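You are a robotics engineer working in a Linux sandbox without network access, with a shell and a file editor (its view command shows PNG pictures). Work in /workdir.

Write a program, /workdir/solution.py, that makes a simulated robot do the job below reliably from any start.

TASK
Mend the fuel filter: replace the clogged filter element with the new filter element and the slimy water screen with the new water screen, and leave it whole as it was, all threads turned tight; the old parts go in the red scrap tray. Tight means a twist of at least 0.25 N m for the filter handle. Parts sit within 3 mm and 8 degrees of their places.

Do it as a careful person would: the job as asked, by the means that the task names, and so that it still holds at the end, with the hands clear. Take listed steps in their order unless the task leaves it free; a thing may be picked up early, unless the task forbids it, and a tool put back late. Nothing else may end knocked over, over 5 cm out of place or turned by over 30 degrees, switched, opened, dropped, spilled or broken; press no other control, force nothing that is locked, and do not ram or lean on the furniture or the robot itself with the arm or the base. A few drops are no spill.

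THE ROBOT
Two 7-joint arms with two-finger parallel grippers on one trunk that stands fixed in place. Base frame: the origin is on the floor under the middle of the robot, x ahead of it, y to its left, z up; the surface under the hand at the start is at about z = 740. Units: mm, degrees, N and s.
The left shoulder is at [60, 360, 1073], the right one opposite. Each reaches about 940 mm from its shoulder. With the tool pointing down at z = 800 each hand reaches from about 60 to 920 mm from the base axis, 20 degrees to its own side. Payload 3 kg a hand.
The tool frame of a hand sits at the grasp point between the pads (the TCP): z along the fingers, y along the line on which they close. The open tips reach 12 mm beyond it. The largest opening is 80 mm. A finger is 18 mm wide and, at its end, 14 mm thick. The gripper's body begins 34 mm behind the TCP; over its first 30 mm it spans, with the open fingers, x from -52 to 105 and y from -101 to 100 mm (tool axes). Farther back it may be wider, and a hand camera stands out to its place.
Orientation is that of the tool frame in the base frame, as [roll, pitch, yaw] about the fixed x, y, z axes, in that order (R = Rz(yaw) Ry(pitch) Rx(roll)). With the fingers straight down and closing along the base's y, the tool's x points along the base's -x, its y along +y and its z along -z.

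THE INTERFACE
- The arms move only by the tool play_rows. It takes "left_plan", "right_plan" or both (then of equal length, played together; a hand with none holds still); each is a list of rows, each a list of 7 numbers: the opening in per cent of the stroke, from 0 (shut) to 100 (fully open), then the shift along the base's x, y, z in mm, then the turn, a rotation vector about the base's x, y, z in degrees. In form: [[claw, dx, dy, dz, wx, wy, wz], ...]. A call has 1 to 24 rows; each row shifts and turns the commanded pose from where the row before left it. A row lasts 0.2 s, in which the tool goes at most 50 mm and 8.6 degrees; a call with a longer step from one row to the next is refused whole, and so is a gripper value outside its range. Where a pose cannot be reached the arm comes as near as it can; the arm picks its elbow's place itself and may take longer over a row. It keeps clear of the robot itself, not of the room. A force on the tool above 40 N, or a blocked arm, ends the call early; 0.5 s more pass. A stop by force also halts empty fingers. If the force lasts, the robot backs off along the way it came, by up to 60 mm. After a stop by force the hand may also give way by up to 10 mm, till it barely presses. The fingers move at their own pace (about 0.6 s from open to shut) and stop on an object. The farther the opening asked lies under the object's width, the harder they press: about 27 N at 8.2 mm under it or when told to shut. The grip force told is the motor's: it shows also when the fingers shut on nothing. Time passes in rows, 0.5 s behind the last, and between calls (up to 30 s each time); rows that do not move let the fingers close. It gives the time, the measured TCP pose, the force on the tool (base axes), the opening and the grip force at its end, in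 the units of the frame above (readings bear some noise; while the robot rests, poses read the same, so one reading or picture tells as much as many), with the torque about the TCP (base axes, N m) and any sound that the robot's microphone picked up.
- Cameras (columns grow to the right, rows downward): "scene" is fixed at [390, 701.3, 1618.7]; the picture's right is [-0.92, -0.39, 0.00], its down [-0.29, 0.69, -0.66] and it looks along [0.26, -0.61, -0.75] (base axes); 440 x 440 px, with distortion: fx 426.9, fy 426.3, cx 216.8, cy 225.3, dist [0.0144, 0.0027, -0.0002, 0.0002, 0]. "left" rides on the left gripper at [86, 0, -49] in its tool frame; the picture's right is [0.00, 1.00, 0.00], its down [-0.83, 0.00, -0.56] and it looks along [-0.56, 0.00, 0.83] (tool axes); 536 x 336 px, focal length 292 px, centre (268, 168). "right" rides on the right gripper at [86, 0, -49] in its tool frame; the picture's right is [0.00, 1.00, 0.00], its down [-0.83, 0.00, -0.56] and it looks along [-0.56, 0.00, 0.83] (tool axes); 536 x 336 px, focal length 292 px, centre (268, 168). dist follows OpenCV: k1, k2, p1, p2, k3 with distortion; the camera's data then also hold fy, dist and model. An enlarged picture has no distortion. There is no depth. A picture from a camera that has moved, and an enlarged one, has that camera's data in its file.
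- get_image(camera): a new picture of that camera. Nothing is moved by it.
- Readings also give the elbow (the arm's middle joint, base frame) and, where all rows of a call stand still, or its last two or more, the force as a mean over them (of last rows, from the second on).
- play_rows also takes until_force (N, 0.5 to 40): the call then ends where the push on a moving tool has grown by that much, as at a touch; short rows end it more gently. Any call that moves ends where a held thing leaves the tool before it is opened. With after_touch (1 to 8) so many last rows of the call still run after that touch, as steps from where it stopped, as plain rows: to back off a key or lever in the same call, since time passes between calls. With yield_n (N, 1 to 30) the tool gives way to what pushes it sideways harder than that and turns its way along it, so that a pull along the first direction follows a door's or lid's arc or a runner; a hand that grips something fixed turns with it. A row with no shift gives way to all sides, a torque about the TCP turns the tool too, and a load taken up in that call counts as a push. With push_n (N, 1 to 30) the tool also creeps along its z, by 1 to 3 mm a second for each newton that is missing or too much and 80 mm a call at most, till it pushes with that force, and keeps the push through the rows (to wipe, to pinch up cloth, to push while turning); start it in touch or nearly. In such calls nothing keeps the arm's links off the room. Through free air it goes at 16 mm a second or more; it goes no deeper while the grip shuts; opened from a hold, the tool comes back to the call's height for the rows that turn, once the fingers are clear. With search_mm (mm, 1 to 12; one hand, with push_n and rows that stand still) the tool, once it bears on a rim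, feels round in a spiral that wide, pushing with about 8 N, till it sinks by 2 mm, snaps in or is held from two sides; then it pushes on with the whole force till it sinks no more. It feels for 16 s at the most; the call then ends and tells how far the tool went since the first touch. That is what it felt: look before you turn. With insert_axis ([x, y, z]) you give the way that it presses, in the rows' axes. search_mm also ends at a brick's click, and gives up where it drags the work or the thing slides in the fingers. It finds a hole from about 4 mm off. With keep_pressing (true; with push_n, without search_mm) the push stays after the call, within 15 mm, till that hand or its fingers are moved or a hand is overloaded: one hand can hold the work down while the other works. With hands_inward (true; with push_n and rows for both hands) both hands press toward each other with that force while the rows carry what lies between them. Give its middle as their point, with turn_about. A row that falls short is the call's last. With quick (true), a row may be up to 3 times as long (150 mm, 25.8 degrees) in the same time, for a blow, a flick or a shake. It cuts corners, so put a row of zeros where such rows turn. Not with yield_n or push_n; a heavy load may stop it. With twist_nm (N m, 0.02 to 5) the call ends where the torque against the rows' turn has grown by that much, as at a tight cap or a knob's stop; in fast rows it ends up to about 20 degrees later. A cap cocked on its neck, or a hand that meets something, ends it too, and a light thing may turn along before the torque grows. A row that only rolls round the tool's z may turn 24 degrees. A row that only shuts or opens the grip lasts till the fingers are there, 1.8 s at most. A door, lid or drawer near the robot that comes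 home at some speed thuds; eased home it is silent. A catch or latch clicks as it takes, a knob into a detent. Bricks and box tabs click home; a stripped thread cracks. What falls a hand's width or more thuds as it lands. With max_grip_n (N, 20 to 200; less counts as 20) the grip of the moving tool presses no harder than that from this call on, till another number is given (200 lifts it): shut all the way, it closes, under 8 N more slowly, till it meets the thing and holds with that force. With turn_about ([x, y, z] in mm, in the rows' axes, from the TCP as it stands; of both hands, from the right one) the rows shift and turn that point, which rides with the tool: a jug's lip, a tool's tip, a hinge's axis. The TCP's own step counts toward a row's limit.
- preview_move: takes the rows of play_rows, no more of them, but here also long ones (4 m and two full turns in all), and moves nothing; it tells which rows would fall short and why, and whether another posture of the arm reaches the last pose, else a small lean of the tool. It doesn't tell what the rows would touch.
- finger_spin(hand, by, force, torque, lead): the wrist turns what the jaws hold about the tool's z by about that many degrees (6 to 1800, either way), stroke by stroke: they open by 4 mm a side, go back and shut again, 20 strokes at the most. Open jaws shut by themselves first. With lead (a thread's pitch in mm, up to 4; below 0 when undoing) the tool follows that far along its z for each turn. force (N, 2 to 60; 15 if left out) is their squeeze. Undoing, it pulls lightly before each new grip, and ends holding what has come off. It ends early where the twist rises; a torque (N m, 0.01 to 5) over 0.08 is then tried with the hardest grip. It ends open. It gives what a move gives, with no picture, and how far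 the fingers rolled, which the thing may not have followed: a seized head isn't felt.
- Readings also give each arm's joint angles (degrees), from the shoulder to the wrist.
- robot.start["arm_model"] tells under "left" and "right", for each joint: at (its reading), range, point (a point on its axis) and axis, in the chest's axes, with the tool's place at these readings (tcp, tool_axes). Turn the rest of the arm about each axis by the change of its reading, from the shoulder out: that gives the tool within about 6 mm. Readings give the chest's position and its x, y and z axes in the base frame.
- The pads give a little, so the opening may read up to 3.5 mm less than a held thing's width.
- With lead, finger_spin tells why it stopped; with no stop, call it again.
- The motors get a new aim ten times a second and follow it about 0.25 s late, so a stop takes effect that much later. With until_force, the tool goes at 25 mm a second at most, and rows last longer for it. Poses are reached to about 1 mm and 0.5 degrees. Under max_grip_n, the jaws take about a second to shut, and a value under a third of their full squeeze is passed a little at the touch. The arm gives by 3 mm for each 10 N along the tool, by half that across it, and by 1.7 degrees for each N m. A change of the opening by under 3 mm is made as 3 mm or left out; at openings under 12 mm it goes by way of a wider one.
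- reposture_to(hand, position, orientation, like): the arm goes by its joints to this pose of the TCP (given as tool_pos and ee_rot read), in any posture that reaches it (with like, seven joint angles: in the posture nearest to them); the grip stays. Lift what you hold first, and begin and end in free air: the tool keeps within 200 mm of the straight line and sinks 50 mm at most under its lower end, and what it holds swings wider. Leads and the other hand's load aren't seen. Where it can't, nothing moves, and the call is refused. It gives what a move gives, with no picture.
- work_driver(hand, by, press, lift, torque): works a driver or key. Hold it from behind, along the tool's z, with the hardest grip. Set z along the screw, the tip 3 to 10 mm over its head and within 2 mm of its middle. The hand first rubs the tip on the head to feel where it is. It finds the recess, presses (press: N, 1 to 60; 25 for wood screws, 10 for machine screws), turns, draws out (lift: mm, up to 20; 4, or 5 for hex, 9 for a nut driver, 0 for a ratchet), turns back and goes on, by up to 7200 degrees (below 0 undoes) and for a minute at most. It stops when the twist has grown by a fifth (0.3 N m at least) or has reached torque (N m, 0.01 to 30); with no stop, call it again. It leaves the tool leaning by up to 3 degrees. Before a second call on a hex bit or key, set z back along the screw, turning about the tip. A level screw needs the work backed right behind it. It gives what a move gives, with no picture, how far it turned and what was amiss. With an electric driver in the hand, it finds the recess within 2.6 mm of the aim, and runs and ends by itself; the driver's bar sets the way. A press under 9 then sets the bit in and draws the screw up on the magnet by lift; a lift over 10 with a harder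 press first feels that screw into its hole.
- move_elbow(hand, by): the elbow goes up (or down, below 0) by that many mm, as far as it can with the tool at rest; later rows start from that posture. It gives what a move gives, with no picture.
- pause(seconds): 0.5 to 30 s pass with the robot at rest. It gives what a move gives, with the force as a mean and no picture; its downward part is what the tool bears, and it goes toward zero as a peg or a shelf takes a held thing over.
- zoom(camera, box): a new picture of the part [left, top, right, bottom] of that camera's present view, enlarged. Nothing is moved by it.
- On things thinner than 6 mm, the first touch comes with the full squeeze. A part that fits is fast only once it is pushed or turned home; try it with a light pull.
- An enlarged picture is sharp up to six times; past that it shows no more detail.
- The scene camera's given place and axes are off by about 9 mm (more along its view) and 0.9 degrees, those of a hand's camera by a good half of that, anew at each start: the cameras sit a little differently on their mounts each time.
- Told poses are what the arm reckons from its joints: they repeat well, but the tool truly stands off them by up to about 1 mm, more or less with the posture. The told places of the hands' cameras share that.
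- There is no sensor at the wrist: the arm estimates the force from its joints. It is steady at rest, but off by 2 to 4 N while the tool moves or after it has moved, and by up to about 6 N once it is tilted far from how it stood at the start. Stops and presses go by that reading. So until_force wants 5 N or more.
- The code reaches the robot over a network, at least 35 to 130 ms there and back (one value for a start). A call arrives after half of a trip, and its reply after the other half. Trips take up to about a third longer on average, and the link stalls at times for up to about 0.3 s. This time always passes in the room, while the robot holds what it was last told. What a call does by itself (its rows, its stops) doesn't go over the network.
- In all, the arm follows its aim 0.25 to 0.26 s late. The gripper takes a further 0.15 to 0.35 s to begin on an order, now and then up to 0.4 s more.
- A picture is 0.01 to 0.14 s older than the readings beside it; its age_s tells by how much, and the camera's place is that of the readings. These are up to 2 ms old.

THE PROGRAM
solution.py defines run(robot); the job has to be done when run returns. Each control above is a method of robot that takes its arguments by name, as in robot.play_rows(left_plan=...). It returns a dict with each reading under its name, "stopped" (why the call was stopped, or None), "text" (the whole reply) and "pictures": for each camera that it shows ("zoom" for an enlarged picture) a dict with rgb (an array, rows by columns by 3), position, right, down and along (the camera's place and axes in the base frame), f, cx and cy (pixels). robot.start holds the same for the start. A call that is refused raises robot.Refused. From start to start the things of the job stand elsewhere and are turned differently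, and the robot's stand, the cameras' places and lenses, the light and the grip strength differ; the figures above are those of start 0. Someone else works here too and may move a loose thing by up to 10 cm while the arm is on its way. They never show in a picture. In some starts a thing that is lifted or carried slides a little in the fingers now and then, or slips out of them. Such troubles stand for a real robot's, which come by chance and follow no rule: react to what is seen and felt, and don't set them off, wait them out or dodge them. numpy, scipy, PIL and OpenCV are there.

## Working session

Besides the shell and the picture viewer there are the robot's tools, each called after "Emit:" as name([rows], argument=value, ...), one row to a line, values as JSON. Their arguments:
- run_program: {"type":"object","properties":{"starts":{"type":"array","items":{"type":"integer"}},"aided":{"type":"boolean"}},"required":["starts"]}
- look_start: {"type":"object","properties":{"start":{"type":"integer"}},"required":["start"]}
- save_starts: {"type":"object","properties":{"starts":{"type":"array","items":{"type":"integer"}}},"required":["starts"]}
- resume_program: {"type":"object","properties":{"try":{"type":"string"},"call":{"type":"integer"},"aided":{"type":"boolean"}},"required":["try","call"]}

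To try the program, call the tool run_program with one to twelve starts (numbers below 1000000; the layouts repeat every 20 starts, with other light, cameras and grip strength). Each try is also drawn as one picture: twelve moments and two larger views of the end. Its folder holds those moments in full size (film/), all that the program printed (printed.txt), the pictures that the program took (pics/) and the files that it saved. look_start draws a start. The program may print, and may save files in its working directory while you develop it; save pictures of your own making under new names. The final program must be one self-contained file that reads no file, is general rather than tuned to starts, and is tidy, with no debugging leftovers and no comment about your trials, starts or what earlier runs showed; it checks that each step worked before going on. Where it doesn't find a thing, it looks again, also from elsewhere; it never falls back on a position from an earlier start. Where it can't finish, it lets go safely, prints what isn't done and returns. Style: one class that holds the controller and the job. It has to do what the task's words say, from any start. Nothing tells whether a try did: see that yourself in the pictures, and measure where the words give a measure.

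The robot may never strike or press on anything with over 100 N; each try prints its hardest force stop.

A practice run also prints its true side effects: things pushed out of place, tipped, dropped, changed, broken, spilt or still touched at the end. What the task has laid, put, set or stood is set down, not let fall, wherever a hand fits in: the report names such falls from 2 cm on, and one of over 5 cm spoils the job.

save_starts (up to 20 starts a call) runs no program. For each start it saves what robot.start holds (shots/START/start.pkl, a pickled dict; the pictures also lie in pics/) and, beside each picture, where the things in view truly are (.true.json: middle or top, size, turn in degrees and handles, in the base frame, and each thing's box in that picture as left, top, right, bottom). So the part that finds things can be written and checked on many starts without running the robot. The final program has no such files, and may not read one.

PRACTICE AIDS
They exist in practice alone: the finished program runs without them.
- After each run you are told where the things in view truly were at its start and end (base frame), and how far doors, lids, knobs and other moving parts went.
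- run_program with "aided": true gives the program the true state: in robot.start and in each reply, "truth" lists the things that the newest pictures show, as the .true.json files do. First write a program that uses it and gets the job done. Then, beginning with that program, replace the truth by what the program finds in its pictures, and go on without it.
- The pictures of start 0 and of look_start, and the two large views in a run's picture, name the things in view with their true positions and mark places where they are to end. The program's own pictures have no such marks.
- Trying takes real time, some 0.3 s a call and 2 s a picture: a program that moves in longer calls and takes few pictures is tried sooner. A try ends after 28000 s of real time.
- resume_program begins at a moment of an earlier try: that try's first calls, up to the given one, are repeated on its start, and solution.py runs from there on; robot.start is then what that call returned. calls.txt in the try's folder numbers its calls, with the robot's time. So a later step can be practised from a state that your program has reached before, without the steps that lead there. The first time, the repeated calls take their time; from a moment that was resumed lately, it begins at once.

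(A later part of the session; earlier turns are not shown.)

```bash
cd /workdir && cat src/c_vision.py
```

```text
# --------------------------------------------------------------------------------------------- vision

# How far a fit may shift and turn a thing, by where it is.
ON_TABLE = [8, 8, 0.1, 0.03, 0.03, 10]
ON_POST = [0.5, 0.5, 4, 0.3, 0.3, 10]
ASKEW = [3, 3, 4, 4, 4, 10]


def ramp(value, low, high):
    return np.clip((value - low) / (high - low), 0, 1)


def log_colours(picture):
    """Blueness, redness and lightness of every pixel, as logarithms."""
    red, green, blue = np.moveaxis(np.log(cv2.GaussianBlur(picture["rgb"].astype(np.float32), (0, 0), 1) + 8), -1, 0)
    return np.stack([blue - red, red - green, green])


def table_tone(picture):
    """The colour of the blue table, as this camera renders it."""
    colours = log_colours(picture)
    return np.median(colours[:, colours[0] >= np.percentile(colours[0], 65)], axis=1)


def make_view(hand, tool, picture, tone, mount, blinds):
    """A picture with its camera, its colour classes and the solids that ride in front of the lens."""
    camera = shift(*picture["position"])
    camera[:3, :3] = Rotation.from_matrix(np.c_[picture["right"], picture["down"], picture["along"]]).as_matrix()
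    red, green, blue = np.moveaxis(picture["rgb"].astype(np.float32), -1, 0)
    level = (red + green + blue) / 3 + 20
    image = 120 * np.dstack([np.log(level), 1.5 * (blue - red) / level, (1.5 * green - 0.75 * (red + blue)) / level])
    blueness, redness, light = log_colours(picture) - tone[:, None, None]
    around = cv2.medianBlur(np.uint8(np.clip(128 + 60 * light[::4, ::4], 0, 255)), 21).astype(np.float32)
    contrast = light - (cv2.resize(around, light.shape[::-1]) - 128) / 60
    warmth = -blueness - redness
    is_red = ramp(redness - warmth, 0.12, 0.3) * ramp(redness, 0.3, 0.45)
    foreign = ramp(-blueness, 0.16, 0.3) * (1 - is_red)
    unlike = np.maximum(foreign, ramp(-contrast, 0.6, 0.9) * (1 - is_red))
    colours = dict(foreign=foreign, red=is_red, plain=1 - unlike - is_red, dark=unlike * ramp(-light, -0.3, 0.1),
                   yellow=ramp(warmth, 0.42, 0.65) * ramp(light, -1.3, -0.9),
                   white=foreign * ramp(-warmth, -0.6, -0.45) * ramp(light, -0.3, 0.1),
                   steel=np.maximum(ramp(-blueness, 0.1, 0.22), ramp(np.abs(contrast), 0.25, 0.5)) * (1 - is_red))
    return Record(hand=hand, tool=tool, camera=camera @ mount, centre=np.array([picture["cx"], picture["cy"]]) - 0.5,
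                  f=picture["f"], image=image, colours=colours, blinds=blinds, blurred={})


def project(view, points, camera=None):
    """The pixels of points; points behind the lens land far outside the picture."""
    camera = view.camera if camera is None else camera
    local = (points - camera[:3, 3]) @ camera[:3, :3]
    return np.where(local[..., 2:] > 20, view.centre + view.f * local[..., :2] / np.maximum(local[..., 2:], 20), -1e4)


def in_picture(view, pixels, border=2):
    return ((pixels >= border) & (pixels <= np.array(view.image.shape[1::-1]) - 1 - border)).all(-1)


def pick(image, pixels):
    """The image's values at the nearest pixels."""
    column, row = np.moveaxis(np.rint(pixels).astype(int), -1, 0)
    return image[np.clip(row, 0, image.shape[0] - 1), np.clip(column, 0, image.shape[1] - 1)]


def blurred(view, sigma):
    if sigma not in view.blurred:
        view.blurred[sigma] = cv2.GaussianBlur(view.image, (0, 0), sigma)
    return view.blurred[sigma]


def in_sight(view, points, others):
    return in_picture(view, project(view, points)) & ~hidden(view.blinds + others, points, view.camera[:3, 3], 0.5)


def share_seen(view, model, pose, others):
    """How much of the side that a thing turns to the camera is in the view."""
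    front = model.cloud[~hidden(model.shape, model.cloud, (inverse(pose) @ view.camera)[:3, 3])]
    return in_sight(view, apply(pose, front), others).sum() / max(len(front), 1)


def seen_enough(views, model, pose, others):
    """1 if a view shows nearly all of a thing, else less."""
    return ramp(max(share_seen(view, model, pose, others) for view in views), 0, 0.85)


def pixels_per_mm(view, point):
    return view.f / np.linalg.norm(point - view.camera[:3, 3])


def seen_outline(view, shape, others, spacing):
    """The points of a shape's outline that a view shows, some pixels apart, and the share of it that they make up."""
    points, ways, owners = outline(shape, view.camera[:3, 3], spacing / pixels_per_mm(view, shape[0].frame[:3, 3]))
    seen = in_sight(view, points, others)
    pixels = project(view, points[seen])
    ahead = project(view, points[seen] + 0.1 * ways[seen]) - pixels
    normals = ahead[:, ::-1] * [1, -1] / (np.linalg.norm(ahead, axis=1, keepdims=True) + 1e-9)
    return Record(points=points[seen], pixels=pixels, normals=normals, owners=owners[seen],
                  share=seen.sum() / max(len(seen), 1))


def find_edges(view, pixels, normals, reach):
    """How far along each normal the likeliest edge lies, and how clear it is (0 to 1)."""
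    offsets = np.arange(-reach - 1.5, reach + 1.6, 0.5)
    tangents = normals[:, ::-1] * [1, -1]
    spots = (pixels[:, None, None] + offsets[:, None, None] * normals[:, None, None]
             + np.array([-1.0, 1.0])[:, None] * tangents[:, None, None])
    image = blurred(view, 0.7)
    values = np.stack([map_coordinates(image[..., c], [spots[..., 1], spots[..., 0]], order=1, mode="nearest")
                       for c in range(3)], -1)
    profile = values.mean(2)
    across = np.linalg.norm(profile[:, 2:] - profile[:, :-2], axis=-1)
    clutter = np.linalg.norm(values[:, 2:-2, 1] - values[:, 2:-2, 0], axis=-1) / 2
    before, here, after = across[:, :-2], across[:, 1:-1], across[:, 2:]
    clear = ramp(here - clutter, 1.5, 8) * (here >= before) * (here > after)
    best = np.argmax(clear * here ** 0.3 * np.exp(-0.5 * (offsets[2:-2] / reach) ** 2), 1)
    before, here, after, clear = (a[np.arange(len(best)), best] for a in (before, here, after, clear))
    fine = np.clip(0.25 * (after - before) / np.maximum(2 * here - before - after, 1e-6), -0.25, 0.25)
    return offsets[2:-2][best] + fine, clear


def refine(targets, spread, others):
    """The state, of about the given spread, that brings shapes onto the edges in views.

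    A target is a view, a shape and a function that gives the shape's pose in that view for a state.
    """
    state, prior = np.zeros(len(spread)), 1 / np.array(spread, float) ** 2
    for reach in (5, 3, 2):
        parts = []
        for view, shape, pose_for in targets:
            now = pose_for(state)
            nudges = np.array([pose_for(state + 0.01 * unit) for unit in np.eye(len(state))]) @ inverse(now)
            line = seen_outline(view, placed(shape, now), others, 3)
            offsets, clear = find_edges(view, line.pixels, line.normals, reach)
            slopes = ((project(view, apply(nudges, line.points)) - line.pixels) * line.normals).sum(-1) / 0.01
            parts.append(np.vstack([slopes, offsets, clear * min(2, 100 / max(len(offsets), 1))]))
        slopes, (offsets, weights) = np.split(np.hstack(parts), [-2])
        step = np.zeros(len(state))
        for _ in range(5):
            weighted = slopes * weights / (1 + (3 * (step @ slopes - offsets) / reach) ** 2)
            step = np.linalg.solve(weighted @ slopes.T + np.diag(prior), weighted @ offsets - prior * state)
        state += step
    return state


def fit(views, shape, pose, spread, others):
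    """Moves a shape onto the edges in the views, by about `spread` (three shifts and three turns)."""
    return moved(pose, refine([(view, shape, functools.partial(moved, pose)) for view in views], spread, others))


def seen_marks(shape, eye):
    """For each colour of a shape, the points of that colour that face the eye."""
    marks = {}
    for solid in shape:
        if solid.colour:
            marks.setdefault(solid.colour, []).append(apply(solid.frame, solid.marks))
    marks = {colour: np.vstack(points) for colour, points in marks.items()}
    return {colour: points[~hidden(shape, points, eye)] for colour, points in marks.items()}


def likeness(views, shape, others, slack, shifts=np.zeros((1, 3))):
    """For each shift of a shape, how well the views show its edges, to `slack` mm, and its colours (1 at best).

    An edge counts by its direction more than by its strength, so that a faint one tells and clutter tells against.
    Every solid of the shape has to show.
    """
    edges, counts, colours, share = np.zeros((len(shifts), len(shape))), np.zeros(len(shape)), {}, 0
    for view in views:
        reach = max(1.2, slack * pixels_per_mm(view, shape[0].frame[:3, 3]))
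        image = blurred(view, max(1, round(reach / 2.5)))
        line = seen_outline(view, shape, others, 2 * reach)
        pixels = project(view, line.points + shifts[:, None])
        across, clutter = (((pick(image, pixels + way) - pick(image, pixels - way)) ** 2).sum(-1)
                           for way in (reach * line.normals, reach * line.normals[:, ::-1] * [1, -1]))
        owned = np.eye(len(shape))[line.owners]
        edges += (across - 2 * clutter) / (across + 2 * clutter + 16) @ owned
        counts, share = counts + owned.sum(0), max(share, line.share)
        for colour, points in seen_marks(shape, view.camera[:3, 3]).items():
            pixels = project(view, points[in_sight(view, points, others)] + shifts[:, None])
            colours.setdefault(colour, [np.full((len(shifts), 2), 0.4)]).append(pick(view.colours[colour], pixels))
    shown = np.average(np.log(np.maximum(edges / (counts + 1), 0) + 0.05), 1, np.sqrt(counts) + 1e-9)
    tints = np.mean([np.log(np.hstack(values).mean(1)) for values in colours.values()], 0)
    return ramp(share, 0, 0.6) * np.exp(shown + tints / 3)


def best_shift(views, shape, poses, others, slack, shifts):
    """The best likeness and pose out of some poses, each tried at all the shifts."""
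    scores = np.array([likeness(views, placed(shape, pose), others, slack, shifts) for pose in poses])
    which, where = np.unravel_index(scores.argmax(), scores.shape)
    return scores.max(), shift(*shifts[where]) @ poses[which]


def match(views, model, shape, poses, shifts, spread, others):
    """The best score (about 1 for a right fit) and pose of a shape, out of some poses and shifts, refined."""
    coarse = np.linalg.norm(shifts[0] - shifts[1]) if len(shifts) > 1 else 0
    starts = {}
    for pose in poses:
        group = starts.setdefault(round(tilt_of(pose) / 30), [])
        group.append(best_shift(views, shape, [pose], others, coarse, shifts))
    results = []
    for _, pose in itertools.chain(*(sorted(group, key=score_of)[-2:] for group in starts.values())):
        step = coarse
        while step > 3.5:
            step /= 2
            swing = min(6, np.degrees(3 * step / model.size))
            tries = [moved(pose, np.array([0, 0, 0, 0, 0, k * swing])) for k in range(-3, 4)]
            pose = best_shift(views, shape, tries, others, step / 2, lattice(step / 2, 3 * step, 3 * step))[1]
        pose = fit(views, shape, pose, spread, others)
        results.append((likeness(views, placed(shape, pose), others, 1)[0] / model.good, pose))
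    return max(results, key=score_of)


def score_of(result):
    return result[0]


def uncovered(view, solids):
    """A mask of the pixels that none of the solids covers, with a rim of zeros."""
    mask = np.pad(np.ones(np.array(view.image.shape[:2]) - 2, np.float32), 1)
    for solid in view.blinds + solids:
        pixels = project(view, apply(solid.frame, solid.marks + 3 * np.sign(solid.marks)))
        pixels = pixels[(np.abs(pixels) < 5e3).all(1)]
        if len(pixels):
            cv2.fillConvexPoly(mask, cv2.convexHull(np.int32(pixels)), 0)
    return mask


def bare_table(views, margin):
    """Points of the table top that have nothing but bare table within the margin."""
    grid = lattice(10, 500, 750) + [720, 0, TABLE_HEIGHT]
    bare = np.max([pick(view.colours["plain"] * uncovered(view, []), project(view, grid)) for view in views], 0)
    bare = cv2.medianBlur(np.uint8(bare > 0.5).reshape(-1, 151), 3)
    room = 10 * cv2.distanceTransform(np.pad(bare, 1), cv2.DIST_L2, 5)[1:-1, 1:-1]
    patches = cv2.connectedComponents(np.uint8(room > 30))[1].ravel()
    sizes = np.bincount(patches)
    return grid[(room.ravel() > margin) & (sizes[patches] >= 0.2 * sizes[1:].max(initial=0))]


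def likely_places(views, model, shape, table, others, trust):
    """A few poses, within the span of some points of the table, where the views show a shape on plain ground.

    The function `trust` weighs the places.
    """
    if not len(table):
        return []
    inside = np.maximum(np.ptp(table, axis=0)[:2] / 2 + 30 - model.size / 5, 0)
    spots = lattice(model.grain, *inside) + (table.min(0) + table.max(0)) / 2
    masks = [uncovered(view, others) for view in views]
    eye = np.mean([view.camera[:3, 3] for view in views], 0) - spots.mean(0)

    def evidence(colour, points, where, neutral):
        points = points[::len(points) // 30 + 1] + where[:, None]
        pixels = [project(view, points) for view in views]
        seen = np.array([pick(mask, p) for mask, p in zip(masks, pixels)])
        shown = np.array([pick(view.colours[colour], p) for view, p in zip(views, pixels)])
        return (seen * (shown - neutral)).sum((0, 2)) / (seen.sum((0, 2)) + 0.3 * points.shape[1] + 1e-6)

    def score(pose, where):
        solids = placed(shape, pose)
        marks = {colour: points for colour, points in seen_marks(solids, eye).items() if len(points)}
        ground = lattice(model.grain, model.size, model.size)
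        room = np.min([distance(solid, ground) for solid in solids], 0) / model.grain
        ground = ground[(room > 0.9) & (room < 2) & ~hidden(solids, ground, eye, model.grain)]
        around = [evidence(colour, ground, where, 0) for colour in {"foreign", *marks} - {"dark", "steel"}]
        return np.mean([evidence(*mark, where, 0.35) for mark in marks.items()], 0) - 0.7 * np.max(around, 0)

    spots = spots[np.hypot(*spots[:, :2].T) < REACH + model.size / 2]
    spots = spots[evidence("plain", model.middle * [[0.2], [1], [1.8]], spots, 0.8) < 0]
    poses = [resting(model, attitude, (0, 0, 0)) for attitude in attitudes(model, 20)]
    scores = (np.array([score(pose, spots) for pose in poses]) + 0.3) * trust(spots)
    nearby, results = lattice(model.grain / 2, model.grain, model.grain), []
    for index in best_apart(spots, -scores.max(0), 3 * model.grain, 40):
        tries = [shift(*spots[index]) @ poses[k] for k in np.argsort(-scores[:, index])[:3]]
        edges, pose = best_shift(views, shape, tries, others, model.grain / 2, nearby)
        results.append((edges * scores[:, index].max() * seen_enough(views, model, pose, others), pose))
    places = np.array([middle_of(model, pose) for _, pose in results])
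    return [results[i][1] for i in best_apart(places, [-score for score, _ in results], 3 * model.grain, 4)]


def remounted(view, mount):
    return Record(**dict(vars(view), camera=view.camera @ mount))


def from_tool(view):
    """The view in the frame of the hand that carries its camera."""
    return Record(**dict(vars(view), camera=inverse(view.tool) @ view.camera, blinds=[]))


def mount_error(state, hand):
    """A hand camera's error on its mount, out of a state that begins with the filter's six numbers."""
    return motion(state.reshape(-1, 6)[1 + list(SIDES).index(hand)])


def seeming_pose(view, pose, state):
    """Where the filter, or with no pose the hand, seems to be in a view, for a state of all the errors."""
    pose = np.eye(4) if pose is None else moved(pose, state[:6])
    return view.camera @ inverse(view.camera @ mount_error(state, view.hand)) @ pose


def calibrate(views, shape, pose):
    """The filter's score and pose and each camera's error, from views that show the filter and the open pads."""
    model, mounts = MODELS[FILTER], {}
    for hand in SIDES:
        own = [from_tool(view) for view in views if view.hand == hand]
        shifts = lattice(2, 14, 14, 24) @ LENS[:3, :3].T
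        pads = match(own, model, PAD_FACES, [np.eye(4)], shifts, [2, 2, 2, 0.5, 0.05, 0.5], [])[1]
        mounts[hand] = inverse(own[0].camera) @ inverse(pads) @ own[0].camera
    for reach in (24, 0):
        now = [remounted(view, mounts[view.hand]) for view in views]
        score, pose = match(now, model, shape, [pose], lattice(4, reach, reach), ON_TABLE, [])
        targets = [(view, shape, functools.partial(seeming_pose, view, pose)) for view in now]
        targets += [(view, PAD_FACES, functools.partial(seeming_pose, view, None)) for view in map(from_tool, now)]
        state = refine(targets, ON_TABLE + [3, 3, 3, 0.5, 0.5, 0.5] * len(SIDES), [])
        pose, mounts = moved(pose, state[:6]), {hand: mounts[hand] @ mount_error(state, hand) for hand in SIDES}
    return score, pose, mounts
```

```bash
cd /workdir && cat src/d_arms.py && sed -n 1,330p src/e_job.py
```

```text
# ----------------------------------------------------------------------------------------------- arms

POSTURES = np.array([[q1, 35, q3, 95, q5, 60, q7] for q1, q3 in ((10, 10), (35, -25)) for q5 in (-100, 0, 100)
                     for q7 in (-150, -45, 60)], float)
TURN_WEIGHT = 3.5
ELBOW_BEND = 36
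COMFORT = 30


def make_arm(start, hand):
    model = start["arm_model"][hand]
    chest = shift(*start["chest position"])
    chest[:3, :3] = Rotation.from_matrix(np.transpose(start["chest axes"])).as_matrix()
    tool = shift(*model["tcp"])
    tool[:3, :3] = Rotation.from_matrix(np.transpose(model["tool_axes"])).as_matrix()
    points, axes = np.array(model["point"]), np.array(model["axis"])
    axes /= np.linalg.norm(axes, axis=1, keepdims=True)
    twists = np.zeros((len(axes), 4, 4))
    twists[:, :3, :3] = [np.cross(np.eye(3), axis) for axis in axes]
    twists[:, :3, 3] = np.cross(points, axes)
    limits = np.transpose(model["range"]) + [[4], [-4]]
    limits[0, 3] = ELBOW_BEND
    return Record(chest=chest, tool=tool, points=points, axes=axes, twists=twists, at=np.array(model["at"]),
                  limits=limits, bulge=-70 * SIDES[hand])


def forward(arm, joints):
    """For rows of joint angles: the tool's poses, and points on and directions of the joints' axes."""
    pose = np.tile(arm.chest, (len(joints), 1, 1))
    points, axes = [], []
    for point, axis, twist, angle in zip(arm.points, arm.axes, arm.twists, np.radians(joints - arm.at).T):
        points.append(pose[:, :3, :3] @ point + pose[:, :3, 3])
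        axes.append(pose[:, :3, :3] @ axis)
        angle = angle[:, None, None]
        pose = pose @ (np.eye(4) + np.sin(angle) * twist + (1 - np.cos(angle)) * (twist @ twist))
    return pose @ arm.tool, np.stack(points, 1), np.stack(axes, 1)


def solve(arm, goals, joints, solids, rounds):
    """Joint angles for the goals, found from the given ones, and how awkward they are (infinite if no good)."""
    for done in range(rounds + 1):
        pose, points, axes = forward(arm, joints)
        error = difference(pose, goals) * np.repeat([1, TURN_WEIGHT], 3)
        if done == rounds or np.abs(error).max() < 0.5:
            break
        slopes = np.dstack([np.radians(np.cross(axes, pose[:, None, :3, 3] - points)), TURN_WEIGHT * axes])
        step = (slopes @ np.linalg.solve(slopes.swapaxes(1, 2) @ slopes + 0.05 * np.eye(6), error[..., None]))[..., 0]
        joints = np.clip(joints + step / np.maximum(1, np.abs(step).max(1, keepdims=True) / 30), *arm.limits)
    forearm = np.linspace(points[:, 3], points[:, 4], 6)
    forearm = np.vstack([forearm, forearm[-2:] + arm.bulge * axes[:, 5]])
    room = np.min([distance(solid, forearm) for solid in solids], (0, 1))
    near_limit = np.maximum(25 - np.minimum(joints - arm.limits[0], arm.limits[1] - joints), 0)
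    strain = (near_limit ** 2).sum(1) / 20 + np.maximum(1200 - points[:, 3, 2], 0) / 10 + np.maximum(110 - room, 0) / 2
    return joints, np.where((np.abs(error).max(1) < 2) & (room > 70), strain, np.inf)


def postures_for(arm, goals, solids):
    """For each goal, joint angles from every starting posture and how awkward they are."""
    joints, strain = solve(arm, np.repeat(goals, len(POSTURES), 0), np.tile(POSTURES, (len(goals), 1)), solids, 14)
    return joints.reshape(len(goals), len(POSTURES), -1), strain.reshape(len(goals), -1)


def follow(arm, way, joints, solids):
    """The joint angles at the end of a way, for rows of angles at its start, and the worst strain on it."""
    worst = np.zeros(len(joints))
    for goal in along(way, 70, 15):
        joints, strain = solve(arm, goal, joints, solids, 5)
        worst = np.maximum(worst, strain)
        if np.isinf(worst).all():
            break
    return joints, worst


def route(start, end, cloud, solids):
    """The lowest way up, across and down that keeps the cloud out of the solids, or None."""
    ends = start[2, 3], end[2, 3]
    for height in np.arange(min(ends), max(ends) + 250, 30):
        across = [at_height(start, max(ends[0], height)), at_height(end, max(ends[1], height))]
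        if not collides(cloud, along(across, 20, 8), solids).any():
            return [start] + across + [end]
    return None


def backed(tool, share=1):
    """The tool drawn back along its fingers, and a little to the robot, till its camera faces the place it left."""
    return shift(x=12 * share * tool[2, 2]) @ tool @ shift(z=-80 * share)


def high_up(hand, tool):
    """A pose with the tool's orientation, well above the things on the hand's own side."""
    pose = tool.copy()
    pose[:3, 3] = np.array([420, 300 * SIDES[hand], 1360]) + WRIST * tool[:3, 2]
    return pose


def stand_off(tool):
    """Where a leaning hand waits before it goes over the post, so that its load does not hide it."""
    return shift(*-80 * tool[:2, 2]) @ tool


def turning_cost(start, end):
    return 0.15 * np.linalg.norm(difference(start, end)[3:])


def off_post(model, tool, height, outward):
    """The tool's way with a part from a height on the post up to where the part is clear of it.

    A part that sits too deep for the tool's lean is held at a flatter one there.  It swivels between the pads
    near the top of the post, which keeps it upright, and a little too far and back, which leaves it loose.
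    """
    clear = shift(z=POST_TOP + 14 - height) @ tool
    if model.seat_lean is None:
        return [tool, clear]
    flat = tool @ turn(y=model.seat_lean - (180 - tilt_of(tool)))
    beyond = tool @ turn(y=-5) if outward else flat @ turn(y=5)
    return [flat] + [shift(z=POST_TOP - 40 - height) @ pose for pose in (flat, beyond, tool)] + [clear]


def grasp_pose(grip, azimuth):
    return shift(z=grip.level) @ turn(z=azimuth) @ turn(y=-grip.lean) @ turn(x=180) @ grip.offset


def levelled(tool):
    """The tool turned the least that makes its fingers close along a level line."""
    across = tool[:3, 1]
    return moved(tool, np.r_[0, 0, 0, np.degrees(np.cross(across, across * [1, 1, 0]))])


def points_down(tool):
    return tool[2, 2] < -0.3


def rise_for(tool, floor):
    """How far the tool has to rise for the hand to clear a floor."""
    return max(0, floor + 2 - apply(tool, hand_cloud(80))[:, 2].min())


def tipped(held, tilt):
    """The pose of a held part that is tilted, with the pads level, and rests over the origin."""
    hinge = held.pose[0 if abs(held.pose[1, 2]) > 0.5 else 1, :3]
    return resting(MODELS[held.name], turn(*tilt * hinge), (0, 0, 0))


def letting_go(held, tilt):
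    """The least awkward tool pose from which a held part comes to rest over the origin at a tilt, and its cost.

    Where the hand would touch the floor, it lets go of the part a little askew or a little above the floor.
    """
    wobble, options = MODELS[held.name].wobble, [(np.inf, None)]
    for askew in range(-wobble, wobble + 1, 5):
        tool = tipped(held, tilt + askew) @ inverse(held.pose)
        rise = rise_for(tool, 2)
        if rise < 10 and points_down(tool):
            options.append((1.5 * abs(askew) + 3 * rise, shift(z=rise) @ tool))
    return min(options, key=score_of)


# ------------------------------------------------------------------------------------------------ job

# The parts in their order up the post.
CLOGGED = [OLD_SCREEN, OLD_ELEMENT, SPRING, COVER, HANDLE]
MENDED = [NEW_SCREEN, NEW_ELEMENT, SPRING, COVER, HANDLE]
PARTS = [OLD_SCREEN, NEW_SCREEN, OLD_ELEMENT, NEW_ELEMENT, SPRING, COVER, HANDLE]
GOALS = {OLD_ELEMENT: TRAY, OLD_SCREEN: TRAY, **dict.fromkeys(MENDED, POST)}
DOWN = turn(y=180)
# Where the left hand looks from, as a step from its home; the right hand mirrors it.
LOOKOUTS = np.array([[0, 0, 0, 0, 0, 0], [120, -60, 30, 0, -14, 0], [220, -100, -40, 0, 10, 0],
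                     [-40, -80, 0, 0, 22, 0], [200, 120, -40, 0, 0, -50], [100, -130, -40, 0, 0, 35]], float)
SURE, LIKELY = 0.85, 0.5
SEEN_DOWN, FELT_DOWN = 3.5, 2.5
TIGHT = 0.75
STROKES = 24
ROUNDS, REPEATS = 45, 5


def other_than(hand):
    return next(side for side in SIDES if side != hand)


def parking_for(name):
    return TRAY if GOALS[name] == TRAY else ASIDE


class FilterMender:
    """The controller of both arms and the job that they do.  A step that fails raises RuntimeError."""

    def __init__(self, robot):
        self.robot, self.state = robot, dict(robot.start)
        self.arms = {hand: make_arm(robot.start, hand) for hand in SIDES}
        self.tones = {hand: table_tone(robot.start["pictures"][hand]) for hand in SIDES}
        self.mounts = dict.fromkeys(SIDES, np.eye(4))
        self.openings = dict.fromkeys(SIDES, 80)
        self.poses, self.last_places, self.mistakes = {}, {}, {name: [] for name in MODELS}
        self.views, self.table, self.snags, self.attempts = [], np.zeros((0, 3)), [], []
        self.held, self.fallen, self.stirred, self.tight = None, set(), True, False

    # ------------------------------------------------------------------------------------------ moving

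    def call(self, control, **arguments):
        try:
            reply = getattr(self.robot, control)(**arguments)
        except self.robot.Refused as refusal:
            raise RuntimeError(f"{control} was refused: {refusal}") from refusal
        self.state.update(reply)
        self.stirred |= control in ("play_rows", "reposture_to")
        return reply

    def tool(self, hand):
        pose = shift(*self.state[f"{hand}_tool_pos"])
        pose[:3, :3] = Rotation.from_euler("xyz", self.state[f"{hand}_ee_rot"], degrees=True).as_matrix()
        return pose

    def width(self, hand):
        return self.state[f"{hand}_gripper_width"]

    def rows(self, hand, steps):
        return {f"{hand}_plan": [[self.openings[hand] / 0.8, *map(float, step)] for step in steps]}

    def play(self, hand, steps, **options):
        """Plays steps from the hand's present pose; True if they all ran."""
        for first in range(0, len(steps), 24):
            stopped = self.call("play_rows", **self.rows(hand, steps[first:first + 24]), **options)["stopped"]
            if self.held and self.held.hand == hand and self.width(hand) < self.held.grip.width - 6:
                name, self.held = self.held.name, None
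                self.last_places[name] = self.tool(hand)[:3, 3]
                self.fallen.add(name)
                raise RuntimeError(f"the {name} is not in the fingers")
            if stopped:
                return False
        return True

    def steps_to(self, hand, goal, mm, degrees):
        poses = along([self.tool(hand), goal], mm, degrees)
        return difference(poses[:-1], poses[1:])

    def move(self, hand, *way):
        """Goes through free air, coming to rest at every pose of the way."""
        for goal in way:
            for allowed in (2.5, 6):
                if (np.abs(difference(self.tool(hand), goal)).max() > allowed
                        and not self.play(hand, self.steps_to(hand, goal, 30 if self.held else 45, 8))):
                    raise RuntimeError(f"the {hand} hand was stopped: {self.state['stopped']}")
            if gap(self.tool(hand), goal) > 10:
                raise RuntimeError(f"the {hand} hand fell short")

    def settle(self, hand, goal):
        """Goes to a pose and trims the error that the arm is left with."""
        self.move(hand, goal)
        for _ in range(3):
            if np.abs(difference(self.tool(hand), goal)).max() > 0.4:
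                self.play(hand, self.steps_to(hand, goal, 5, 2))

    def feel(self, hand, goal, force, mm):
        """Goes slowly toward a pose until something pushes back; returns how far short of it that leaves the tool."""
        self.play(hand, self.steps_to(hand, goal, mm, 2), until_force=force)
        return gap(self.tool(hand), goal)

    def give_way(self, hand):
        """Takes out the spring of an arm that is left pressing."""
        force = np.array(self.state[f"{hand}_ft_force"])
        if np.linalg.norm(force) > 7:
            self.play(hand, [np.r_[force * [0.15, 0.15, 0.2], 0, 0, 0]])

    def spin(self, hand, angle, on_thread, **options):
        """Rolls an upright tool about the post, rising or sinking with the thread if it turns the handle."""
        count = int(np.ceil(abs(angle) / (15 if on_thread else 22)))
        return self.play(hand, [np.array([0, 0, on_thread * PITCH / 360, 0, 0, 1]) * angle / count] * count, **options)

    def set_jaws(self, hand, opening):
        self.openings[hand] = opening
        self.play(hand, np.zeros((1, 6)))

    def pinch(self, hand, name, grip):
        """Closes on a part, no farther than the full squeeze needs, and checks its width."""
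        self.set_jaws(hand, grip.width - 10)
        if abs(self.width(hand) - grip.width) > 4:
            self.set_jaws(hand, opening_for(grip))
            self.doubt(name, self.poses[name])
            raise RuntimeError(f"the fingers missed the {name}")

    def reposture(self, hand, pose, joints):
        """Goes to a pose by the joints; True if the robot found a way."""
        angles = Rotation.from_matrix(pose[:3, :3]).as_euler("xyz", degrees=True)
        with contextlib.suppress(RuntimeError):
            self.call("reposture_to", hand=hand, position=pose[:3, 3].tolist(), orientation=angles.tolist(),
                      like=[float(angle) for angle in joints])
        return np.abs(difference(self.tool(hand), pose)).max() < 8

    def reaches(self, hand, way):
        poses = np.array([self.tool(hand), *way])
        steps = [step for step in difference(poses[:-1], poses[1:]) if np.abs(step).max() > 0.5]
        return "fall short" not in self.call("preview_move", **self.rows(hand, steps))["text"]

    def go_home(self, hand):
        """Takes an empty hand up and back to where it overlooks the table."""
        if self.width(hand) > self.openings[hand] + 3:
            self.set_jaws(hand, min(80, self.width(hand) + 22))
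        tool, home = self.tool(hand), high_up(hand, DOWN)
        top = high_up(hand, tool)
        if tool[2, 3] < top[2, 3] - 50:
            way = route(tool, top, hand_cloud(80), self.obstacles(hand, None, 10))
            for goal in way or [at_height(tool, top[2, 3]), top]:
                if gap(self.tool(hand), goal) > 3:
                    self.play(hand, self.steps_to(hand, goal, 45, 8))
        if self.openings[hand] < 80:
            self.set_jaws(hand, 80)
        joints = self.robot.start[f"{hand}_joint angles"]
        if np.abs(difference(self.tool(hand), home)).max() > 3 and not self.reposture(hand, home, joints):
            unwind = joints[-1] - self.state[f"{hand}_joint angles"][-1]
            for _ in range(2):
                self.play(hand, self.steps_to(hand, self.tool(hand) @ turn(z=unwind / 2), 45, 8))
            if not self.reposture(hand, home, joints):
                self.move(hand, home)

    # ------------------------------------------------------------------------------------------ seeing

    def solids(self, *but):
        return [solid for name, pose in self.poses.items() if name not in but
                for solid in placed(MODELS[name].shape, pose)]

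    def room_at(self, points, *but):
        return np.min([distance(solid, points) for solid in self.solids(*but)], 0)

    def seat(self, name):
        return self.poses[FILTER] @ shift(z=MODELS[name].seat)

    def on_post(self, name):
        if name not in self.poses:
            return False
        x, y, z = middle_of(MODELS[name], inverse(self.poses[FILTER]) @ self.poses[name])
        return name == FILTER or (np.hypot(x, y) < 10 and z > 40)

    def assembly(self):
        """The filter with the parts that are on it, as one shape, and the solids of all other things."""
        names = [name for name in self.poses if self.on_post(name)]
        shape = self.solids(*(name for name in self.poses if name not in names))
        return placed(shape, inverse(self.poses[FILTER])), self.solids(*names)

    def look(self, hand, part=None):
        """A view from a hand's camera, or of a part of its picture."""
        if part is None:
            picture = self.call("get_image", camera=hand)["pictures"][hand]
        else:
            picture = self.call("zoom", camera=hand, box=part)["pictures"]["zoom"]
        blinds = [solid for side in SIDES
                  for solid in placed(fingers(self.width(side)) + HAND_BODY * (side != hand), self.tool(side))]
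        if self.held:
            blinds += placed(MODELS[self.held.name].shape, self.tool(self.held.hand) @ self.held.pose)
        return make_view(hand, self.tool(hand), picture, self.tones[hand], self.mounts[hand], blinds)

    def look_closely(self, hand):
        """A view that is taken once the arm has stopped swaying."""
        self.call("pause", seconds=0.5)
        return self.look(hand)

    def look_from(self, lookout):
        """Takes both hands to a lookout, and pictures there unless the robot has not stirred since the last."""
        for hand, side in SIDES.items():
            self.move(hand, moved(high_up(hand, DOWN), lookout * [1, side, 1, side, 1, side]))
        if self.stirred:
            self.views, self.stirred = [self.look(hand) for hand in SIDES], False
            self.table = np.unique(np.vstack([self.table, bare_table(self.views, 30)]), axis=0)

    def enlarged(self, name, guess):
        """Views of the place where a thing is guessed to be, as much enlarged as is of use."""
        model, (poses, shifts, _), views = MODELS[name], guess, []
        middle, span = middle_of(model, poses[0]), model.size + np.ptp(shifts, axis=0).max()
        for view in self.views:
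            if share_seen(view, model, poses[0], self.solids(name, TRAY)) < 0.25:
                continue
            frame = np.array(view.image.shape[1::-1])
            scale = min(1.9, 330 / span) / pixels_per_mm(view, middle)
            size = frame / min(scale, 6)
            corner = np.clip(project(view, middle) - size / 2, 0, frame - size)
            views.append(view if scale < 1.5 else self.look(view.hand, [round(c) for c in (*corner, *corner + size)]))
        return views

    def near_guess(self, name, pose, reach):
        """A guess that a thing is about at a pose: poses, shifts to try on them and the play for a fit."""
        model = MODELS[name]
        if tilt_of(pose) < 1 and gap(pose, at_height(self.poses[FILTER], pose[2, 3])) < 1:
            rises = np.outer(np.arange(self.seat(name)[2, 3] - pose[2, 3], 7, 3), [0, 0, 1])
            return [pose @ attitude for attitude in attitudes(model, 10, (0,))], rises, ON_POST
        return [pose], lattice(3, reach, reach), ON_TABLE if tilt_of(pose) < 1 else ASKEW

    def guesses(self, name):
        """Where a thing may be, the likeliest first."""
        model, post = MODELS[name], self.poses[FILTER][:2, 3]
        if name in self.poses:
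            yield self.near_guess(name, self.poses[name], 9)
        elif name in self.last_places and model.seat and np.linalg.norm(self.last_places[name][:2] - post) < 90:
            yield self.near_guess(name, self.seat(name), 0)
            rise = min(POST_TOP - model.seat, 48 if name == COVER else np.inf) / 2
            middle = self.seat(name) @ shift(z=rise) @ shift(*model.middle)
            yield ([middle @ attitude @ shift(*-model.middle) for attitude in attitudes(model, 30, (0, 8, 25))],
                   lattice(3, 3, 3, rise), ASKEW)
        others = self.solids(name, *[TRAY] * bool(model.seat))
        for pose in likely_places(self.views, model, model.shape, self.table, others, self.trust_for(name)):
            spot = np.r_[middle_of(model, pose)[:2], TABLE_HEIGHT]
            spot[2] += TRAY_FLOOR * (name != TRAY and self.in_tray(spot))
            shifts = lattice(model.grain / 2, 1.5 * model.grain, 1.5 * model.grain)
            yield [resting(model, attitude, spot) for attitude in attitudes(model, 15)], shifts, ON_TABLE
            if name in self.last_places and model.seat and self.room_at(spot, name) < model.size / 2:
                yield [resting(model, attitude, spot) for attitude in attitudes(model, 30, LEANING)], shifts, ASKEW

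    def trust_for(self, name):
        """A function that weighs places for a thing: less far from its last one, and less where it has deceived."""
        def trust(points):
            doubts = sum(np.linalg.norm((points - wrong)[..., :2], axis=-1) < 20 for wrong in self.mistakes[name])
            away = np.linalg.norm((points - self.last_places.get(name, points))[..., :2], axis=-1)
            return 0.75 ** (doubts + ramp(away, 130, 400))
        return trust

    def note(self, name, pose):
        """Keeps a thing's pose.  The post centres an upright part on it, and one that is nearly down is down."""
        self.poses[name], self.last_places[name] = pose, middle_of(MODELS[name], pose)
        if self.on_post(name) and tilt_of(pose) < 3:
            seat = self.seat(name)
            if gap(at_height(seat, pose[2, 3]), pose) < 3:
                height = pose[2, 3] if pose[2, 3] > seat[2, 3] + SEEN_DOWN else seat[2, 3]
                self.poses[name] = at_height(seat, height) @ turn(z=rolled(seat, pose))

    def doubt(self, name, pose):
        """Drops a pose that has proved wrong."""
        self.mistakes[name].append(middle_of(MODELS[name], pose))
        self.poses.pop(name, None)

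    def recognise(self, name, views, guess):
        model = MODELS[name]
        return match(views, model, model.shape, *guess, self.solids(name)) if views else (0, guess[0][0])

    def spot_thing(self, name):
        """The best score and pose for a thing in the present views.  A loose fit or a clash counts against it."""
        model, results = MODELS[name], [(0, None)]
        for guess in self.guesses(name):
            score, pose = self.recognise(name, self.enlarged(name, guess), guess)
            score *= seen_enough(self.views, model, pose, self.solids(name, TRAY, FILTER))
            score *= self.trust_for(name)(middle_of(model, pose)) * (0.75 if guess[2] is ASKEW else 1)
            if gap(at_height(self.poses[FILTER], pose[2, 3]), pose) > 20:
                score *= 1 - 0.45 * ramp(np.mean(self.room_at(apply(pose, model.cloud), name) < -1.5), 0, 0.05)
            results.append((score, pose))
            if score >= SURE:
                break
        return max(results, key=score_of)

    def find(self, name, lookouts=LOOKOUTS):
        """Looks for a thing from one place after another; True if it was found."""
        score, pose = 0, None
        for lookout in lookouts:
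            self.look_from(lookout)
            score, pose = max((score, pose), self.spot_thing(name), key=score_of)
            if score >= SURE:
                break
        self.look_from(LOOKOUTS[0])
        if score >= LIKELY:
            self.note(name, pose)
        return score >= LIKELY

    def survey(self):
        """Follows up whatever has left its place on the table, and finds whatever has no known place."""
        if FILTER not in self.poses:
            self.measure_filter()
            self.find(LEAFLET, LOOKOUTS[1:])
        self.look_from(LOOKOUTS[0])
        for name in [name for name in self.poses if not self.on_post(name)]:
            model, pose, others = MODELS[name], self.poses[name], self.solids(name)
            if (seen_enough(self.views, model, pose, others) > 0.7
                    and likeness(self.views, placed(model.shape, pose), others, 3) < LIKELY * model.good):
                score, pose = self.spot_thing(name)
                if score >= SURE:
                    self.note(name, pose)
        for name in [TRAY] + PARTS:
            if name not in self.poses and not self.find(name) and GOALS.get(name) != TRAY:
                raise RuntimeError(f"the {name} is nowhere to be seen")

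    def sight_filter(self, shape):
        """Finds the filter roughly, from above."""
        model, trust, best = MODELS[FILTER], self.trust_for(FILTER), (0, None)
        for lookout in LOOKOUTS:
            self.look_from(lookout)
            for pose in likely_places(self.views, model, shape, self.table, [], trust):
                view = max(self.views, key=lambda v: share_seen(v, model, pose, []))
                score, pose = match([view], model, shape, [pose @ a for a in attitudes(model, 20)],
                                    lattice(6, 18, 18), ON_TABLE, [])
                best = max(best, (score * trust(middle_of(model, pose)), pose), key=score_of)
            if score_of(best) >= LIKELY:
                break
```

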